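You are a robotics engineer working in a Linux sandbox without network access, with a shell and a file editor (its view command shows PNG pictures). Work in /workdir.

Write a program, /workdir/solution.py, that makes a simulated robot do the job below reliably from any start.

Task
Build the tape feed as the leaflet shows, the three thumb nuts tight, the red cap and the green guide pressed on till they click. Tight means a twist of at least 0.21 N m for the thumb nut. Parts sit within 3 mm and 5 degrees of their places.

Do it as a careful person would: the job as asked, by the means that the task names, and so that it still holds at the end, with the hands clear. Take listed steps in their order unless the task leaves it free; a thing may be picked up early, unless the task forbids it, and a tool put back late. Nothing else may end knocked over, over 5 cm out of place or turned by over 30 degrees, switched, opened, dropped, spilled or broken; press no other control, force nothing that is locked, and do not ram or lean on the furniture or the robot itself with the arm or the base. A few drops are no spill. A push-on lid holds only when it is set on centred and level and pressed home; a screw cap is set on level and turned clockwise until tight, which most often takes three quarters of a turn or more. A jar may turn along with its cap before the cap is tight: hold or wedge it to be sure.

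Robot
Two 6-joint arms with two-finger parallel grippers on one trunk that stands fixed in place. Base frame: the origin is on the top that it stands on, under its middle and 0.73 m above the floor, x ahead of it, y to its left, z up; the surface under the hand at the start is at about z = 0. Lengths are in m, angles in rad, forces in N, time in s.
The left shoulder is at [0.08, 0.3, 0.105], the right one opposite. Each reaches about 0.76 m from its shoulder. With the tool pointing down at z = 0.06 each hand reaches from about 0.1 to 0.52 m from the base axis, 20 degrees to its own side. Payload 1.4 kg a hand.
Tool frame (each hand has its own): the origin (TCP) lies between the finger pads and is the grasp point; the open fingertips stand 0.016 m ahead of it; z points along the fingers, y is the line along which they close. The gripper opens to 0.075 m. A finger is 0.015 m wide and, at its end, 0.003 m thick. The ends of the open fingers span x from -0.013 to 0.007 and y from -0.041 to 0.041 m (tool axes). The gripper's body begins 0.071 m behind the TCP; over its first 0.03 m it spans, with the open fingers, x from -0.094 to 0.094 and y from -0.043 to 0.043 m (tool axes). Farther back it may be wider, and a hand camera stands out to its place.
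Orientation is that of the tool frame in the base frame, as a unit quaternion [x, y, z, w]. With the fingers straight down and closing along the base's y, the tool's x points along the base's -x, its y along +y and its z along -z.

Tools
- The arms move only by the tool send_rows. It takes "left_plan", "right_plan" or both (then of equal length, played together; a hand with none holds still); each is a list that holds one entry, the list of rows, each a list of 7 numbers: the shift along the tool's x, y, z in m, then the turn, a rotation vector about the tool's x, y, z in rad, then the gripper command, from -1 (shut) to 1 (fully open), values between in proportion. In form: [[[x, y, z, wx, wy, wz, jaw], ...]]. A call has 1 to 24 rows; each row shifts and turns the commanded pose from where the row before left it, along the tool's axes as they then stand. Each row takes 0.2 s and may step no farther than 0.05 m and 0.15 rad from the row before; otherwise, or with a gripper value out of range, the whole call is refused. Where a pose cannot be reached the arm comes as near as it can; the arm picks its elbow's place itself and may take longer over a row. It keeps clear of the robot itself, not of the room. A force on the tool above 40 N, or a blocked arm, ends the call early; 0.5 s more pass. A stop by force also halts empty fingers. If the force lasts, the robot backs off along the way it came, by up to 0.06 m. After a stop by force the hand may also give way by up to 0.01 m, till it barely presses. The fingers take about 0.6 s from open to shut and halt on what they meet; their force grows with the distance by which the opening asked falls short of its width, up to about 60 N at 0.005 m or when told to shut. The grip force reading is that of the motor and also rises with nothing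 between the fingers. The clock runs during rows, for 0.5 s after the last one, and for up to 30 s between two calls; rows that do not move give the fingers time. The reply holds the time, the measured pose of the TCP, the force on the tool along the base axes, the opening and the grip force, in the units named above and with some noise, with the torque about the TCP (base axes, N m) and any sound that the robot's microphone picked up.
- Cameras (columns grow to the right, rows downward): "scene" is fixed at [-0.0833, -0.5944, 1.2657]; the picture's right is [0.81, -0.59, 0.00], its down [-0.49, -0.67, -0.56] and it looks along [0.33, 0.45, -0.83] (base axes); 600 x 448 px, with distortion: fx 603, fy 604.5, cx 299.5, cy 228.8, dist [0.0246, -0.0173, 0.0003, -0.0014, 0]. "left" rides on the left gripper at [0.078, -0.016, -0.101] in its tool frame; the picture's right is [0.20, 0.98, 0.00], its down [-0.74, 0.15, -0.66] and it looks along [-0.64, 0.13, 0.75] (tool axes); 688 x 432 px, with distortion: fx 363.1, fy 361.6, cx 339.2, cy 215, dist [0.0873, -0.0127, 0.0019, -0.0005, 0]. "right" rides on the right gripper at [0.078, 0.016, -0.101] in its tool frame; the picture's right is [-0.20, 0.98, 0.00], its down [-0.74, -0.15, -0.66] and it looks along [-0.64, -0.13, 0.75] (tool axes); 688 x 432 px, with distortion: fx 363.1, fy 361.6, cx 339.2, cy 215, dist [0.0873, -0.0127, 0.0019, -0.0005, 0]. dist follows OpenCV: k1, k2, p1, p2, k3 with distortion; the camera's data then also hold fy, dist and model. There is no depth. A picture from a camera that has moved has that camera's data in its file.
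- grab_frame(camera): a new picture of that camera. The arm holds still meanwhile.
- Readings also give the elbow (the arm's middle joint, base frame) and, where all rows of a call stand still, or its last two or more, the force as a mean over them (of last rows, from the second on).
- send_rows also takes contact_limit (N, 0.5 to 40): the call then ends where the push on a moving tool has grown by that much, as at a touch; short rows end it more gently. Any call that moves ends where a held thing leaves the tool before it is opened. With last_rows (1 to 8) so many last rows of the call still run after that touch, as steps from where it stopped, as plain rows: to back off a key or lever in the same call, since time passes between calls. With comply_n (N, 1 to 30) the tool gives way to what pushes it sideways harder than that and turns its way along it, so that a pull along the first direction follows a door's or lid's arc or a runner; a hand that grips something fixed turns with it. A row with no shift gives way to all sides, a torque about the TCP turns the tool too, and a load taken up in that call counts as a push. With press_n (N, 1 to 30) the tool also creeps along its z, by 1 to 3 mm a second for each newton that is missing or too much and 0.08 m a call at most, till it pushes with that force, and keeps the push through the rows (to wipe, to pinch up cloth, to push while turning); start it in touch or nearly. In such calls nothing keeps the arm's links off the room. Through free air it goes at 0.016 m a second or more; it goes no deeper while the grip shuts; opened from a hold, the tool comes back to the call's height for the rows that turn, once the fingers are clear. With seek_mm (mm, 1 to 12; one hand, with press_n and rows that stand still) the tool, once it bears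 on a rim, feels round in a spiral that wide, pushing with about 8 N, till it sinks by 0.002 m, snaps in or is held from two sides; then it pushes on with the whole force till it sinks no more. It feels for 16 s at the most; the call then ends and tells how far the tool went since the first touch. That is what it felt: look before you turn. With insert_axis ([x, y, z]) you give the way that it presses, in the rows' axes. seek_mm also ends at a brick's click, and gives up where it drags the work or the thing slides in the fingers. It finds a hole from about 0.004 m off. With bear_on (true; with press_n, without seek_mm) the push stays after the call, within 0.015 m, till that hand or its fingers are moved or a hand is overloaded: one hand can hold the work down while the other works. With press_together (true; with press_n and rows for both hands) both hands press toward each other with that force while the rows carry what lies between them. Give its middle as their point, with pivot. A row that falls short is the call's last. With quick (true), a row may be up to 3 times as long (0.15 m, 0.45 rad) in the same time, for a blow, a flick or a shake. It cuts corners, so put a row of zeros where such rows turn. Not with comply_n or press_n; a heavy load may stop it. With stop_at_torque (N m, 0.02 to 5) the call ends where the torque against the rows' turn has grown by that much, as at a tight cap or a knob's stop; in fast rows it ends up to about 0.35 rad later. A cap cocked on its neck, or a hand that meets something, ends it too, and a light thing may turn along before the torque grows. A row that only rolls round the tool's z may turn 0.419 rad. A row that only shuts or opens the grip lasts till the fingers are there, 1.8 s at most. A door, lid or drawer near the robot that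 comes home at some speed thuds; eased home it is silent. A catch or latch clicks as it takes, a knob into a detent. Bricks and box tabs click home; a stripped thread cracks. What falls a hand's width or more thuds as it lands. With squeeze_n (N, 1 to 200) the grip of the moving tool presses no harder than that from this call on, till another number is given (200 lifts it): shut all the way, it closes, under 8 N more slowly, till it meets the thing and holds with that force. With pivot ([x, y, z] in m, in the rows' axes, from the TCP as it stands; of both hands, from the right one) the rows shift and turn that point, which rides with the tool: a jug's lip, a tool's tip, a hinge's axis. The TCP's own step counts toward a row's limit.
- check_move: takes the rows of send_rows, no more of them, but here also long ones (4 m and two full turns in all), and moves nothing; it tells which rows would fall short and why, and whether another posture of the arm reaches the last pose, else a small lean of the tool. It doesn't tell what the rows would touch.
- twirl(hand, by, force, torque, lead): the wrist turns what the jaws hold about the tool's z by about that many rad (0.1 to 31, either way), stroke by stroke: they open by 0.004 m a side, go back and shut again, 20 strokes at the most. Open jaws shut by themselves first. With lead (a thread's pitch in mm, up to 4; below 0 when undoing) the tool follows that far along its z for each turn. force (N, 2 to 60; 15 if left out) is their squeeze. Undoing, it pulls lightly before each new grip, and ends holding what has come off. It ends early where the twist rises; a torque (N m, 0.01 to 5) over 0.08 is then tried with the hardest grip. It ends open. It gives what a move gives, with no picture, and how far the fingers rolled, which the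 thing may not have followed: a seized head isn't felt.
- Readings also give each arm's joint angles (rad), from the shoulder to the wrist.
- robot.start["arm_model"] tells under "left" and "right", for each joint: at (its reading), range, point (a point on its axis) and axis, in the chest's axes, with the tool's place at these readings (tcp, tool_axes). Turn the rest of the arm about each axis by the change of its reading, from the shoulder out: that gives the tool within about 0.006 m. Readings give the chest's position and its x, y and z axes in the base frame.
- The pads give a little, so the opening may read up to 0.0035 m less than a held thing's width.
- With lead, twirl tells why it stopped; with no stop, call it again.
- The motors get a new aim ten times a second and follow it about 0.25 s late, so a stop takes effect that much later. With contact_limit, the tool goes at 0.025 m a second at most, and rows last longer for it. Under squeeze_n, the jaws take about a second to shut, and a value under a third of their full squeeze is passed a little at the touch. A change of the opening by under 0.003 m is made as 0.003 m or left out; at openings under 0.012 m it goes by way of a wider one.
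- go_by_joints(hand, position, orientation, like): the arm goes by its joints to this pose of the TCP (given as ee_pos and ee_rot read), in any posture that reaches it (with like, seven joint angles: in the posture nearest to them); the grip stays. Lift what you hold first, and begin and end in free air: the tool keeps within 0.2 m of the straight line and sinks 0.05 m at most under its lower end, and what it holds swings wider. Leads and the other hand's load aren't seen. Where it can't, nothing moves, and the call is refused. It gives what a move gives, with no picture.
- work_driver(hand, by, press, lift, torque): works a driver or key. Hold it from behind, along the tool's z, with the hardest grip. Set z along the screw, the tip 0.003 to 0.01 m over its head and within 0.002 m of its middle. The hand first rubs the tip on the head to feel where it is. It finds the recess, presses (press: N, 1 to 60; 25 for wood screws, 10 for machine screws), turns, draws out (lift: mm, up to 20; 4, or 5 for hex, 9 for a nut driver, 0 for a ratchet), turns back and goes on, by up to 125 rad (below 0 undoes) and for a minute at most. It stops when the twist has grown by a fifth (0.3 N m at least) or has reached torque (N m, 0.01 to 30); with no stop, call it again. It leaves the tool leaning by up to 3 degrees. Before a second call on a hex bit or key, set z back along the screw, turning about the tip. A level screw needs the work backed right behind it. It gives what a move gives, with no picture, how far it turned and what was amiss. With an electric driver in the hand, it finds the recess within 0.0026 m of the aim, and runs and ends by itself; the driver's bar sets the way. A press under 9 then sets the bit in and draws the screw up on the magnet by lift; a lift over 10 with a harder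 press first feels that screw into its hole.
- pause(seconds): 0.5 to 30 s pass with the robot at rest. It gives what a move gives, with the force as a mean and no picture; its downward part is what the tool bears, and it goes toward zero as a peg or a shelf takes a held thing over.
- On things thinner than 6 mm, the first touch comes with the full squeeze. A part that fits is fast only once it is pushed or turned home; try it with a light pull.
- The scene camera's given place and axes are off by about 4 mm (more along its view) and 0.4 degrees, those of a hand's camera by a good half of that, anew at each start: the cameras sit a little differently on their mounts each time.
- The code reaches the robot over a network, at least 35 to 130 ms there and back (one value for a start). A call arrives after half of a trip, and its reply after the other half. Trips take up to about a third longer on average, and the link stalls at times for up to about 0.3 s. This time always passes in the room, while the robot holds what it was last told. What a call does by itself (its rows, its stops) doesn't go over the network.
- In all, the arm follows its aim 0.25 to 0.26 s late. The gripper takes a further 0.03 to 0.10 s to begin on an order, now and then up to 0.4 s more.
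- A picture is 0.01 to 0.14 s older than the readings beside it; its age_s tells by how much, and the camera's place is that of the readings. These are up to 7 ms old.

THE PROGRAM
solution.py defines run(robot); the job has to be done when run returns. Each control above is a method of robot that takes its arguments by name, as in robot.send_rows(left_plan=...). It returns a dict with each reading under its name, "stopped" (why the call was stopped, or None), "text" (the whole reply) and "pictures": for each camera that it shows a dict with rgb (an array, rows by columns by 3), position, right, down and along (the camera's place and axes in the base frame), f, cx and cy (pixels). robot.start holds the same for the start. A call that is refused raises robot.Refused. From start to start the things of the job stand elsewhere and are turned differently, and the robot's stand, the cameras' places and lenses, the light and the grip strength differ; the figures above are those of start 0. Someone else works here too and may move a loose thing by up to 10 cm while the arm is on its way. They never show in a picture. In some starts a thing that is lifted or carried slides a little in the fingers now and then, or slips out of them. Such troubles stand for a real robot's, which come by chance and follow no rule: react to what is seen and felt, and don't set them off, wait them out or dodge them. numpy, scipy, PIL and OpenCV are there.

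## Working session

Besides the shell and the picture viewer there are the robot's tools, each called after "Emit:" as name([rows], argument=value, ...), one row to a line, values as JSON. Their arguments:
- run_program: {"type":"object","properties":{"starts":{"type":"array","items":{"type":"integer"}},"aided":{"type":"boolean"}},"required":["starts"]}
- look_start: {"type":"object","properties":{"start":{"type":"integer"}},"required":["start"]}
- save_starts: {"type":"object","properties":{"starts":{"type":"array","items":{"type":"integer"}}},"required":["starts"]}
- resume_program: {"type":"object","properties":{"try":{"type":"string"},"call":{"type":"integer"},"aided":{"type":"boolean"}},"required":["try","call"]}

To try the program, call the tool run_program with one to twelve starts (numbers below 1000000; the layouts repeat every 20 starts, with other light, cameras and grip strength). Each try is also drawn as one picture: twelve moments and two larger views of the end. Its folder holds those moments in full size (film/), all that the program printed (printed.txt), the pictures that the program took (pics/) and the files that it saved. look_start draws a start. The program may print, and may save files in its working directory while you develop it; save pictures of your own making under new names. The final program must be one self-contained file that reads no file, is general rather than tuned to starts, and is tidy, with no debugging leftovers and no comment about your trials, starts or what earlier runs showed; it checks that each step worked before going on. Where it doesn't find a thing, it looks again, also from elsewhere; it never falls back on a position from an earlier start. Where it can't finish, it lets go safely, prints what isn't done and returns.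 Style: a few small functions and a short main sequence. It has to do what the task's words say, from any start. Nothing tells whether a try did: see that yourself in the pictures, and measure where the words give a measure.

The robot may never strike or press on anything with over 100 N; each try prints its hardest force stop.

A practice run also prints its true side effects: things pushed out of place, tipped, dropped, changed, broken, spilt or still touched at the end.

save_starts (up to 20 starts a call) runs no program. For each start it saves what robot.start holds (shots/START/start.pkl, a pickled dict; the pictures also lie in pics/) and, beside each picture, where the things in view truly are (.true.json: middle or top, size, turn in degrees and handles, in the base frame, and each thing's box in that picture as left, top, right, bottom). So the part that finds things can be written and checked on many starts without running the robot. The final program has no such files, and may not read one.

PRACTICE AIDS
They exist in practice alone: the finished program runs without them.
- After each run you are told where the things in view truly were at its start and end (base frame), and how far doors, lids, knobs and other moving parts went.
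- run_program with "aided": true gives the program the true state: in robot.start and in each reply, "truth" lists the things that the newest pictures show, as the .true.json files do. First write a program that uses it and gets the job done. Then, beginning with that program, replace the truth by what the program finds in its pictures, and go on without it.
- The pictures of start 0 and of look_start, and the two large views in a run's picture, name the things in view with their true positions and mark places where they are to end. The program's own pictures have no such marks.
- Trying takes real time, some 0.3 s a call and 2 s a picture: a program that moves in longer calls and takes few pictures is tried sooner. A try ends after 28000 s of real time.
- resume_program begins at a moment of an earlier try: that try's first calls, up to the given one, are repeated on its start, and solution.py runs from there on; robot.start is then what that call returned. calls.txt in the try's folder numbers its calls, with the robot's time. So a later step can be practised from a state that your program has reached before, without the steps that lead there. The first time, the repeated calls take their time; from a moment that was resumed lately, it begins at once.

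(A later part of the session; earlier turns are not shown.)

Emit:
run_program(starts=[43,45,74,78], aided=true)

```text
start 43: the program ran to its end; ended at 1272 s after 555 calls; force stops 0; side effects: none; picture: runs/022_start43/film.png
truly, at the start (base frame, m): brake ring middle [0.443, 0.318, 0.014], turned 149.0 degrees; reel platter middle [0.211, 0.456, 0.019], turned -69.0 degrees; small tape reel middle [0.19, 0.665, 0.016], turned -177.0 degrees; reel cover middle [0.415, 0.465, 0.024], turned -90.0 degrees; brass spacer middle [0.375, 0.101, 0.014], turned 9.0 degrees; guide roller middle [0.318, -0.19, 0.022], turned -90.0 degrees; brass spacer middle [0.442, 0.215, 0.014], turned -63.0 degrees; rubber roller middle [0.204, -0.096, 0.022], turned -175.0 degrees; brass spacer middle [0.461, 0.069, 0.014], turned -117.0 degrees; guide roller middle [0.285, -0.115, 0.022], turned -90.0 degrees; pillar sleeve middle [0.308, -0.079, 0.028], turned -4.0 degrees; pillar sleeve middle [0.42, -0.08, 0.034], turned -114.0 degrees; roller bridge middle [0.37, -0.12, 0.029], turned -90.0 degrees; thumb nut middle [0.264, -0.019, 0.016], turned -118.0 degrees; thumb nut middle [0.391, 0.052, 0.016], turned -84.0 degrees; thumb nut middle [0.208, 0.567, 0.016], turned -135.0 degrees
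truly, at the end (base frame, m): reel platter middle [0.285, 0.304, 0.04], turned -54.0 degrees; small tape reel middle [0.285, 0.304, 0.043], turned 11.0 degrees; reel cover middle [0.285, 0.303, 0.055], turned -150.0 degrees; brass spacer middle [0.274, 0.147, 0.026], turned -50.0 degrees; rubber roller middle [0.274, 0.148, 0.045], turned 157.0 degrees; pillar sleeve middle [0.286, 0.217, 0.04], turned 40.0 degrees; roller bridge middle [0.286, 0.146, 0.063], turned -90.0 degrees; thumb nut middle [0.285, 0.303, 0.077], turned -85.0 degrees; thumb nut middle [0.285, 0.217, 0.074], turned -92.0 degrees; thumb nut middle [0.285, 0.077, 0.074], turned -98.0 degrees; oil cap middle [0.274, 0.147, 0.075], turned -27.0 degrees; tape guide middle [0.285, 0.043, 0.041], turned -91.0 degrees; tape feed base middle [0.285, 0.195, 0.044], turned -90.0 degrees; tape feed board middle [0.338, 0.195, 0.014], turned -90.0 degrees
Trying anew: the spacer does not lie as expected.
Trying anew: stopped in row 5 (left hand): the held thing left the tool; the commanded pose is now the measured one.
Trying anew: the thumb nut is not in the fingers.
Trying anew: the green guide is not home.
The tape feed is built.

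start 45: the program ran to its end; ended at 912 s after 431 calls; force stops 0; side effects: none; picture: runs/022_start45/film.png
truly, at the start (base frame, m): brake ring middle [0.434, 0.206, 0.014], turned -164.0 degrees; reel platter middle [0.27, 0.365, 0.019], turned -90.0 degrees; small tape reel middle [0.386, 0.526, 0.019], turned 172.0 degrees; reel cover middle [0.415, 0.365, 0.024], turned -90.0 degrees; brass spacer middle [0.384, 0.157, 0.014], turned -55.0 degrees; guide roller middle [0.173, -0.294, 0.014], turned 86.0 degrees; brass spacer middle [0.441, 0.117, 0.014], turned -5.0 degrees; rubber roller middle [0.22, -0.163, 0.022], turned 128.0 degrees; brass spacer middle [0.403, 0.286, 0.014], turned -156.0 degrees; guide roller middle [0.211, -0.106, 0.022], turned -96.0 degrees; pillar sleeve middle [0.44, -0.137, 0.034], turned -20.0 degrees; roller bridge middle [0.37, -0.22, 0.029], turned -90.0 degrees; thumb nut middle [0.445, -0.01, 0.016], turned 29.0 degrees; thumb nut middle [0.389, -0.093, 0.016], turned -57.0 degrees; oil cap middle [0.449, -0.373, 0.017], turned 115.0 degrees; tape guide middle [0.222, -0.342, 0.018], turned 33.0 degrees
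truly, at the end (base frame, m): reel platter middle [0.285, 0.203, 0.04], turned -75.0 degrees; small tape reel middle [0.284, 0.202, 0.043], turned 95.0 degrees; reel cover middle [0.284, 0.203, 0.055], turned -76.0 degrees; rubber roller middle [0.273, 0.047, 0.045], turned 144.0 degrees; pillar sleeve middle [0.285, 0.117, 0.04], turned -58.0 degrees; pillar sleeve middle [0.285, -0.023, 0.04], turned 25.0 degrees; roller bridge middle [0.286, 0.048, 0.063], turned -90.0 degrees; thumb nut middle [0.445, -0.01, 0.016], turned 30.0 degrees; thumb nut middle [0.389, -0.093, 0.016], turned -57.0 degrees; thumb nut middle [0.285, 0.203, 0.077], turned -161.0 degrees; oil cap middle [0.449, -0.373, 0.017], turned 115.0 degrees; tape guide middle [0.233, -0.182, 0.018], turned -92.0 degrees
Trying anew: the hand did not get there.
Trying anew: the hand did not get there.
Trying anew: the hand did not get there.
Trying anew: the hand did not get there.
Trying anew: the hand did not get there.
Trying anew: the hand did not get there.
Trying anew: the hand did not get there.
Trying anew: the hand did not get there.
Trying anew: the hand did not get there.
Trying anew: the hand did not get there.
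Trying anew: the hand did not get there.
Trying anew: the hand did not get there.
Trying anew: the hand did not get there.
Trying anew: the hand did not get there.
Trying anew: the hand did not get there.
Trying anew: the hand did not get there.
Trying anew: the hand did not get there.
Trying anew: the hand did not get there.
Trying anew: the hand did not get there.
Trying anew: the hand did not get there.
Trying anew: the hand did not get there.
Trying anew: the hand did not get there.
Trying anew: the hand did not get there.
Trying anew: the hand did not get there.
Trying anew: the hand did not get there.
Trying anew: the hand did not get there.
Not built in: thumb nut, thumb nut, green guide, red cap.

start 74: the program ran to its end; ended at 1443 s after 628 calls; force stops 1, the hardest at 40 N; side effects: none; picture: runs/022_start74/film.png
truly, at the start (base frame, m): brake ring middle [0.387, 0.242, 0.014], turned 112.0 degrees; reel platter middle [0.27, 0.465, 0.019], turned -90.0 degrees; small tape reel middle [0.338, 0.631, 0.019], turned -171.0 degrees; reel cover middle [0.415, 0.465, 0.024], turned -90.0 degrees; brass spacer middle [0.376, 0.126, 0.014], turned -122.0 degrees; guide roller middle [0.357, -0.268, 0.022], turned 102.0 degrees; brass spacer middle [0.461, 0.148, 0.014], turned -118.0 degrees; rubber roller middle [0.285, -0.045, 0.022], turned -90.0 degrees; brass spacer middle [0.389, 0.178, 0.014], turned -179.0 degrees; guide roller middle [0.268, -0.125, 0.022], turned -162.0 degrees; pillar sleeve middle [0.242, -0.002, 0.028], turned 133.0 degrees; pillar sleeve middle [0.236, -0.072, 0.028], turned 143.0 degrees; roller bridge middle [0.37, -0.12, 0.029], turned -90.0 degrees; thumb nut middle [0.45, 0.069,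 0.016], turned 139.0 degrees; thumb nut middle [0.446, -0.016, 0.016], turned 2.0 degrees; thumb nut middle [0.235, 0.642, 0.016], turned 109.0 degrees
truly, at the end (base frame, m): reel platter middle [0.286, 0.304, 0.04], turned -115.0 degrees; small tape reel middle [0.285, 0.304, 0.043], turned 93.0 degrees; reel cover middle [0.285, 0.304, 0.055], turned -91.0 degrees; brass spacer middle [0.274, 0.148, 0.026], turned -171.0 degrees; guide roller middle [0.297, 0.112, 0.045], turned -95.0 degrees; rubber roller middle [0.274, 0.148, 0.045], turned -16.0 degrees; brass spacer middle [0.296, 0.182, 0.026], turned 95.0 degrees; guide roller middle [0.296, 0.182, 0.045], turned -147.0 degrees; pillar sleeve middle [0.286, 0.218, 0.04], turned 133.0 degrees; roller bridge middle [0.286, 0.147, 0.063], turned -90.0 degrees; thumb nut middle [0.285, 0.217, 0.074], turned -24.0 degrees; thumb nut middle [0.285, 0.077, 0.074], turned -37.0 degrees; thumb nut middle [0.285, 0.303, 0.077], turned 3.0 degrees; oil cap middle [0.274, 0.147, 0.075], turned -102.0 degrees; tape feed base middle [0.285, 0.195, 0.044], turned -90.0 degrees; tape feed board middle [0.338, 0.195, 0.014], turned -90.0 degrees
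Trying anew: the green guide does not lie as expected.
Trying anew: stopped in row 6 (right hand): the force on the tool passed its limit at 40 N (the readings are from after the stop); the commanded pose is now the measured one.
Trying anew: the green guide does not lie as expected.
Trying anew: the red cap does not go on.
The tape feed is built.

start 78: the program ran to its end; ended at 1538 s after 707 calls; force stops 0; side effects: none; picture: runs/022_start78/film.png
truly, at the start (base frame, m): brake ring middle [0.493, 0.367, 0.014], turned 149.0 degrees; reel platter middle [0.237, 0.526, 0.017], turned -156.0 degrees; small tape reel middle [0.438, 0.646, 0.019], turned -86.0 degrees; reel cover middle [0.465, 0.465, 0.024], turned -90.0 degrees; brass spacer middle [0.429, 0.172, 0.014], turned 10.0 degrees; guide roller middle [0.438, -0.261, 0.022], turned -96.0 degrees; brass spacer middle [0.486, 0.024, 0.014], turned -137.0 degrees; rubber roller middle [0.234, 0.091, 0.017], turned -47.0 degrees; brass spacer middle [0.435, 0.356, 0.014], turned 168.0 degrees; guide roller middle [0.335, -0.115, 0.022], turned -90.0 degrees; pillar sleeve middle [0.495, -0.132, 0.034], turned -143.0 degrees; pillar sleeve middle [0.278, -0.133, 0.028], turned 180.0 degrees; roller bridge middle [0.42, -0.12, 0.029], turned -90.0 degrees; thumb nut middle [0.444, 0.274, 0.016], turned 180.0 degrees; thumb nut middle [0.499, 0.148, 0.016], turned 55.0 degrees; thumb nut middle [0.283, 0.65, 0.016], turned -4.0 degrees
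truly, at the end (base frame, m): reel platter middle [0.335, 0.303, 0.04], turned 99.0 degrees; small tape reel middle [0.335, 0.302, 0.043], turned -159.0 degrees; reel cover middle [0.334, 0.303, 0.055], turned -106.0 degrees; roller bridge middle [0.335, 0.148, 0.063], turned -90.0 degrees; thumb nut middle [0.335, 0.217, 0.074], turned 158.0 degrees; thumb nut middle [0.334, 0.077, 0.074], turned -11.0 degrees; thumb nut middle [0.335, 0.303, 0.077], turned -92.0 degrees; oil cap middle [0.573, -0.07, 0.008], turned 101.0 degrees; tape guide middle [0.259, -0.236, 0.018], turned 17.0 degrees; tape feed board middle [0.388, 0.195, 0.014], turned -90.0 degrees; tape feed base middle [0.335, 0.195, 0.044], turned -90.0 degrees; tape feed leaflet middle [0.633, 0.195, 0.133], turned -90.0 degrees
Trying anew: the guide roller does not lie as expected.
Trying anew: the thumb nut is not home.
Trying anew: the thumb nut is not home.
Trying anew: the thumb nut is not home.
Trying anew: the thumb nut is not home.
Trying anew: the thumb nut is not home.
Trying anew: the thumb nut is not home.
Trying anew: the thumb nut is not home.
Trying anew: the thumb nut is not home.
Trying anew: the thumb nut is not home.
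Trying anew: the thumb nut is not home.
Trying anew: the thumb nut is not home.
Trying anew: the thumb nut is not home.
Trying anew: the thumb nut is not home.
Trying anew: the thumb nut is not home.
Trying anew: the thumb nut is not home.
Trying anew: the thumb nut is not home.
Trying anew: the thumb nut is not home.
WALL LIMIT
```

```bash
cd /workdir; ls runs | tail -20; wc -l dev/src/*.py
```

```text
012_start37
012_start38
012_start39
013_start0
014_start0
015_start0
016_start0
017_start0
017_start1
018_start40
019_start42
019_start47
019_start54
019_start58
020_start47
021_start47
022_start43
022_start45
022_start74
022_start78
   13 dev/src/00_head.py
  164 dev/src/10_geom.py
  114 dev/src/20_shapes.py
  126 dev/src/30_vision.py
  245 dev/src/40_arm.py
   44 dev/src/50_find.py
  139 dev/src/55_parts.py
   99 dev/src/60_bench.py
  137 dev/src/70_plan.py
  338 dev/src/80_skills.py
   78 dev/src/90_main.py
 1497 total
```

```bash
cd /workdir; cat dev/src/00_head.py dev/src/10_geom.py dev/src/20_shapes.py
```

```text
"""Builds the tape feed with two arms, guided by the hand cameras."""
import itertools
from contextlib import suppress
from copy import deepcopy
from dataclasses import dataclass, replace

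import cv2
import numpy as np
from numpy.linalg import norm
from scipy.optimize import least_squares
from scipy.spatial import ConvexHull
from scipy.spatial.transform import Rotation

# ---------------------------------------------------------------- poses and solids

MM = 0.001
DEG = np.pi / 180
EYE = np.eye(4)


def pose(place=(0, 0, 0), turn=(0, 0, 0)):
    """4 x 4 pose from a place and a rotation vector or matrix."""
    out = np.eye(4)
    turn = np.asarray(turn, float)
    out[:3, :3] = turn if turn.ndim == 2 else cv2.Rodrigues(turn)[0]
    out[:3, 3] = place
    return out


def inv(a):
    return pose(-a[:3, 3] @ a[:3, :3], a[:3, :3].T)


def step(twist):
    return pose(twist[:3], twist[3:])


def twist(a, b):
    """Shift and turn, in the axes of a, that lead from a to b."""
    d = inv(a) @ b
    return np.r_[d[:3, 3], Rotation.from_matrix(d[:3, :3]).as_rotvec()]


def unit(vectors):
    return vectors / (norm(vectors, axis=-1, keepdims=True) + 1e-12)


def carry(a, points):
    return points @ a[:3, :3].T + a[:3, 3]


def raised(a, height):
    return pose((0, 0, height)) @ a


def pointing(place, yaw, tilt):
    """Tool pose with the fingers down, swung by tilt towards the heading yaw."""
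    return pose(place, (0, 0, yaw)) @ pose(turn=(0, np.pi - tilt, 0))


def lean(a):
    """Angle between the z axis of a pose and the vertical."""
    return np.arccos(np.clip(a[2, 2], -1, 1))


class Solid:
    """Convex body given by its corners in mm, with sample points along its edges."""

    def __init__(self, corners, holes=(), rounded=False, bore=0):
        self.corners, self.bore, self.hue = np.array(corners, float) * MM, bore * MM, (np.nan, np.nan)
        hull = ConvexHull(self.corners)
        self.planes = np.unique(hull.equations.round(7), axis=0)
        self.middle = (self.corners.min(0) + self.corners.max(0)) / 2
        self.radius = norm(self.corners - self.middle, axis=1).max()
        rows = []
        for i, others in enumerate(hull.neighbors):
            for k, j in enumerate(others):
                one, two = hull.equations[[i, j], :3]
                if i < j and one @ two < 0.9999:
                    a, b = self.corners[np.delete(hull.simplices[i], k)]
                    n = int(np.ceil(norm(b - a) / max(2 * MM, self.radius / 50)))
                    crease = one @ two < 0.5 and not rounded
                    rows += [np.r_[a + (b - a) * (m + 0.5) / n, (b - a) / n, one, two, crease] for m in range(n)]
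        for x, y, z, radius, side in holes:
            rim = np.array(circle(radius, z, (x, y))) * MM
            rows += [np.r_[(a + b) / 2, b - a, 0, 0, side, 0, 0, side, 1]
                     for a, b in zip(rim, np.roll(rim, 1, 0))]
        self.edges = np.array(rows)

    def outline(self, eye):
        """Rows (point, piece of edge) of the contours and creases that face the eye."""
        ray = eye - self.edges[:, :3]
        one = (ray * self.edges[:, 6:9]).sum(1) > 0
        two = (ray * self.edges[:, 9:12]).sum(1) > 0
        return self.edges[(one != two) | (one & (self.edges[:, 12] > 0)), :6]

    def distance(self, points):
        return (points @ self.planes[:, :3].T + self.planes[:, 3]).max(1)

    def skin(self, spacing):
        """Points all over the surface."""
        low, high = self.corners.min(0), self.corners.max(0)
        grid = np.array(list(itertools.product(*(np.arange(a, b + spacing, spacing) for a, b in zip(low, high)))))
        sides = grid @ self.planes[:, :3].T + self.planes[:, 3]
        grid = (grid - sides.max(1)[:, None] * self.planes[sides.argmax(1), :3])[np.abs(sides.max(1)) < spacing / 2]
        points = np.vstack([self.corners, self.edges[:, :3], grid[self.distance(grid) < 1e-6]])
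        return points[np.unique(np.rint(points / spacing * 1.5), axis=0, return_index=True)[1]]

    def hides(self, points, eye, margin):
        """Which points lie behind the solid, grown by margin, as seen from the eye."""
        a = points @ self.planes[:, :3].T + self.planes[:, 3] - margin
        b = self.planes[:, :3] @ eye + self.planes[:, 3] - margin
        cut = a / np.where(a == b, 1e-12, a - b)
        enters = np.where(a > 0, np.where(b > 0, np.inf, cut), 0).max(1)
        return enters < np.where((a <= 0) & (b > 0), cut, 1).min(1)


def circle(radius, z, at=(0, 0), sides=40):
    angles = np.arange(sides) * 2 * np.pi / sides
    radius /= np.cos(np.pi / sides)
    return [(at[0] + radius * np.cos(a), at[1] + radius * np.sin(a), z) for a in angles]


def disc(radius, foot, top, bore=0, chamfer=0, at=(0, 0), faces=(1, -1)):
    rims = circle(radius, foot, at) + circle(radius - chamfer, top, at)
    if chamfer:
        rims += circle(radius, top - chamfer, at)
    return Solid(rims, [(*at, top if s > 0 else foot, bore, s) for s in faces if bore], bore=bore)


def box(xs, ys, zs, holes=()):
    return Solid(list(itertools.product(xs, ys, zs)), holes)


def joined(*solids):
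    """Solids of one colour, without the edges along which they meet."""
    for solid, other in itertools.permutations(solids, 2):
        solid.edges = solid.edges[other.distance(solid.edges[:, :3]) > 0.1 * MM]
    return list(solids)


def placed(solids, where=EYE):
    return [(solid, where) for solid in solids]


class Terrain:
    """Height map, in cells of 1 mm, of some bodies and of another terrain under them."""
    HALF = np.array([500, 750])

    def __init__(self, bodies, under=None):
        self.maps = {0: under.maps[0].copy() if under else np.zeros(2 * self.HALF, np.float32)}
        for solid, where in bodies:
            corners = self.cells(carry(where, solid.corners))
            window = tuple(slice(a, b + 1) for a, b in zip(corners.min(0), corners.max(0)))
            points = (np.moveaxis(np.mgrid[window], 0, -1) - self.HALF) * MM
            planes = solid.planes @ inv(where)
            up = planes[:, 2] > -1e-6
            levels = -(points @ planes[:, :2].T + planes[:, 3]) / np.where(up, np.maximum(planes[:, 2], 1e-6), planes[:, 2])
            top, foot = levels[..., up].min(2), levels[..., ~up].max(2)
            solid_there = (top > foot) & (norm(carry(inv(where), np.dstack([points, top]))[..., :2], axis=2) >= solid.bore)
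            self.maps[0][window] = np.maximum(self.maps[0][window], top * solid_there)

    def cells(self, points):
        return np.clip(np.rint(points[..., :2] / MM).astype(int) + self.HALF, 0, 2 * self.HALF - 1)

    def height(self, points, margin=0):
        """The greatest height within margin mm of each point."""
        if margin not in self.maps:
            self.maps[margin] = cv2.dilate(self.maps[0], cv2.getStructuringElement(cv2.MORPH_ELLIPSE, (2 * margin + 1,) * 2))
        cells = self.cells(points)
        return self.maps[margin][cells[..., 0], cells[..., 1]]

    def headroom(self, points, margin=0):
        """How far the points may sink before they touch."""
        return (points[:, 2] - self.height(points, margin)).min()



# ---------------------------------------------------------------- the work and the hand, in mm

# Colours as log(red / green), log(blue / green) and log brightness against the wood.
PAINTS = {"wood": (0.13, -0.25, 0), "table": (-0.23, -0.15, -0.42), "plate": (-0.07, 0.07, -0.47),
          "light": (0, 0, 0.3), "black": (0, 0.03, -1.0), "blue": (-0.45, 0.47, -0.5), "brass": (0.23, -0.95, -0.4),
          "brown": (0.47, -0.35, -0.75), "rust": (0.8, -0.36, -0.8), "red": (0.98, -0.02, -0.5), "green": (-0.46, -0.34, -0.4)}
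SHADED = {"wood": (0.19, -0.33, -0.7), "table": (-0.26, -0.18, -0.9), "light": (0, -0.06, -0.2)}

# All poses are given in the frame of the base plate, which lies on the table under the plate's middle.
DECK = 21
BOARD = box((-84.5, 190), (-470, 470), (0, 9.2))
PLATE = box((-64.8, 64.8), (-171.5, 171.5), (9.2, DECK))
BOARD.hue, PLATE.hue = PAINTS["wood"][:2], PAINTS["plate"][:2]
SOCKET = box((-10.3, 10.3), (-162.3, -141.7), (DECK, 32.6))
PINS = {"spindle": (0, 108, 80.3), "far pillar": (0, 22, 77), "near pillar": (0, -118, 77),
        "far pin": (11, -13, 69.9), "middle pin": (-11, -48, 75.8), "near pin": (11, -83, 69.9)}
FIXTURE = [BOARD, PLATE, SOCKET, *(disc(3.97, DECK, z, chamfer=1.3, at=(x, y)) for x, y, z in PINS.values())]
STAND = [box((50, 186), (-410, -220), (9.2, 15)), *(box((52, 118), (y - 4, y + 4), (15, 25)) for y in (-260, -370)),
         *(disc(3.5, 15, 33, at=(160, y)) for y in (-255, -315))]
LEAFLET = Solid([(x, y, z) for x, z in ((199, 0), (348, 272), (400, 0)) for y in (-211, 211)])
# In the robot's own frame: the camera's pole and the feet of the arms.
FEET = [disc(55, 0, 500), *(solid for y in (-300, 300) for solid in
                            (box((20, 92), (y - 105, y + 105), (0, 8)), disc(40, 0, 350, at=(60, y))))]

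# Cross sections of a finger in the tool's frame: z, back and front x, inner and outer y.
SECTIONS = [(16, -1.9, 6.1, 0, 2.5), (14, -7.1, 6.1, 0, 3.2), (-11.3, -29.4, 6.1, 0.8, 7.6),
            (-53.2, -67.7, 6.1, 3.9, 25.1), (-58, -100, 8, 3, 29), (-75, -100, 8, 3, 29)]
FINGERS = {side: joined(*(Solid([(x, side * y, z) for z, *rest in pair for x in rest[:2] for y in rest[2:]], rounded=True)
                          for pair in zip(SECTIONS, SECTIONS[1:]))) for side in (1, -1)}
PALM = [box((-94, 10), (-50, 50), (-101, -71)), disc(34, -210, -101, at=(-44, 0)),
        Solid([(x, y, z) for x, z in ((-10, -101), (-10, -150), (87, -92), (101, -108), (75, -140)) for y in (-35, 35)])]
WRIST = box((-140, -44), (-32, 32), (-200, -132))       # the motor there does not roll with the hand
PAD = pose((0, 0, 0.01))


def fingers(width, tool=EYE, sections=5):
    return [(solid, tool @ pose((0, side * width / 2, 0))) for side in (1, -1) for solid in FINGERS[side][:sections]]


def spins(count, tilt=0.0, span=2 * np.pi):
    return [pose(turn=(0, 0, yaw)) @ pose(turn=(tilt, 0, 0)) for yaw in np.arange(count) * span / count]


@dataclass(eq=False)
class Kind:
    """A sort of part. Its solids stand on z = 0; a part's pose is that of its middle."""
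    name: str
    solids: list
    paints: tuple       # its colours, the main one first
    rests: list         # the attitudes in which it can lie on level ground
    alike: list         # turns that leave it the same
    width: float        # between the fingers, in mm
    pinch: tuple        # x and z of the point between the pads, which close along x, in mm
    count: int = 1
    squeeze: float = 55     # N

    def __post_init__(self):
        self.height = max(solid.corners[:, 2].max() for solid in self.solids)
        self.foot = pose((0, 0, -self.height / 2))
        for solid in self.solids[:2] if len(self.paints) > 1 else self.solids:
            solid.hue = PAINTS[self.paints[0]][:2]
        self.skin = carry(self.foot, np.vstack([solid.skin(max(3 * MM, solid.radius / 12)) for solid in self.solids]))
        self.radius = norm(self.skin, axis=1).max()
        self.alike = np.array(self.alike)
        pinch = np.array([self.pinch[0], 0, self.pinch[1]]) * MM
        self.grasps = {(side, n): self.foot @ pointing(pinch, side * np.pi / 2, n * 7.5 * DEG) @ inv(PAD)
                       for side in ((1, -1) if pinch[0] or len(self.alike) == 1 else (1,)) for n in range(-20, 21)}


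UPRIGHT, UPENDED, LYING = [EYE], spins(1, np.pi), spins(12, np.pi / 2)
ROUND = spins(24)
ROD = dict(rests=UPRIGHT + LYING[:6], alike=ROUND + spins(24, np.pi))
ROLLER_SOLIDS = [disc(14.95, 24, 26, 4.45, faces=[1]), disc(14.95, 0, 2, 4.45, faces=[-1]), disc(12.45, 2, 24)]
ROLLER_SOLIDS[2].edges = joined(*map(deepcopy, ROLLER_SOLIDS))[2].edges

SPACER = Kind("spacer", [disc(8.88, 0, 10, 4.45)], ("brass",), **ROD, width=18, pinch=(0, 8), count=3)
RING = Kind("brake ring", [disc(19, 0, 10, 4.45)], ("brown",), **ROD, width=38, pinch=(0, 8), squeeze=30)
PLATTER = Kind("platter", joined(disc(7.8, 3, 19, 4.45, faces=[1]), disc(58, 0, 3)), ("light",), UPRIGHT, ROUND, 16, (0, 12))
REEL = Kind("reel", [disc(50, 0, 19, 28)], ("light",), UPRIGHT, ROD["alike"], 24, (38, 13), squeeze=30)
COVER = Kind("cover", joined(disc(12.9, 15, 29, 4.2, faces=[1]), disc(52, 12.5, 15), disc(24, 0, 12.5)), ("blue",),
             UPRIGHT, ROUND, 26, (0, 23.5))
ROLLER = Kind("guide roller", ROLLER_SOLIDS, ("light", "rust"), **ROD, width=30, pinch=(0, 23), count=2)
RUBBER = replace(ROLLER, name="rubber roller", count=1)
SLEEVE = Kind("sleeve", [disc(7.9, 0, 38, 4.45)], ("black",), **ROD, width=16, pinch=(0, 30), count=2)
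BRIDGE = Kind("bridge", [box((-22, 22), (-84, 84), (0, 8), [(x, y + 48, 8, 4.5, 1) for x, y, _ in list(PINS.values())[1:]])],
              ("light",), spins(24), UPRIGHT, 44, (0, 7.5))
NUT = Kind("thumb nut", joined(disc(14.45, 5, 14, 4.2, faces=[1]), disc(9, 0, 5, 4.2, faces=[-1])), ("brass",),
           UPRIGHT + UPENDED, ROUND, 29, (0, 11), count=3)
CAP = Kind("red cap", [disc(7.8, 0, 16, 4, chamfer=3, faces=[-1])], ("red", "rust"),
           UPRIGHT + UPENDED + LYING + spins(12, 0.75 * np.pi), ROUND, 16, (0, 9))
GUIDE = Kind("green guide", joined(box((-13, 13), (-9, 9), (10, 20)), box((-5, 5), (-5, 5), (0, 10)),
                                   *(box(xs, (-8.5, 8.5), (20, 36)) for xs in ((2.2, 7.8), (-7.8, -2.2)))), ("green",),
             spins(18, np.pi / 2), spins(2), 26, (0, 17))
KINDS = [PLATTER, BRIDGE, REEL, ROLLER, COVER, RING, NUT, SPACER, CAP, GUIDE, SLEEVE]
FAST = (NUT, CAP, GUIDE)        # these are screwed or pressed on


@dataclass(eq=False)
class Part:
    kind: Kind
    pose: np.ndarray
    score: float = 0
    mounted: bool = False       # on its pin or in its socket, but not yet home

    @property
    def bodies(self):
        return placed(self.kind.solids, self.pose @ self.kind.foot)

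    @property
    def place(self):
        return self.pose[:3, 3]
```

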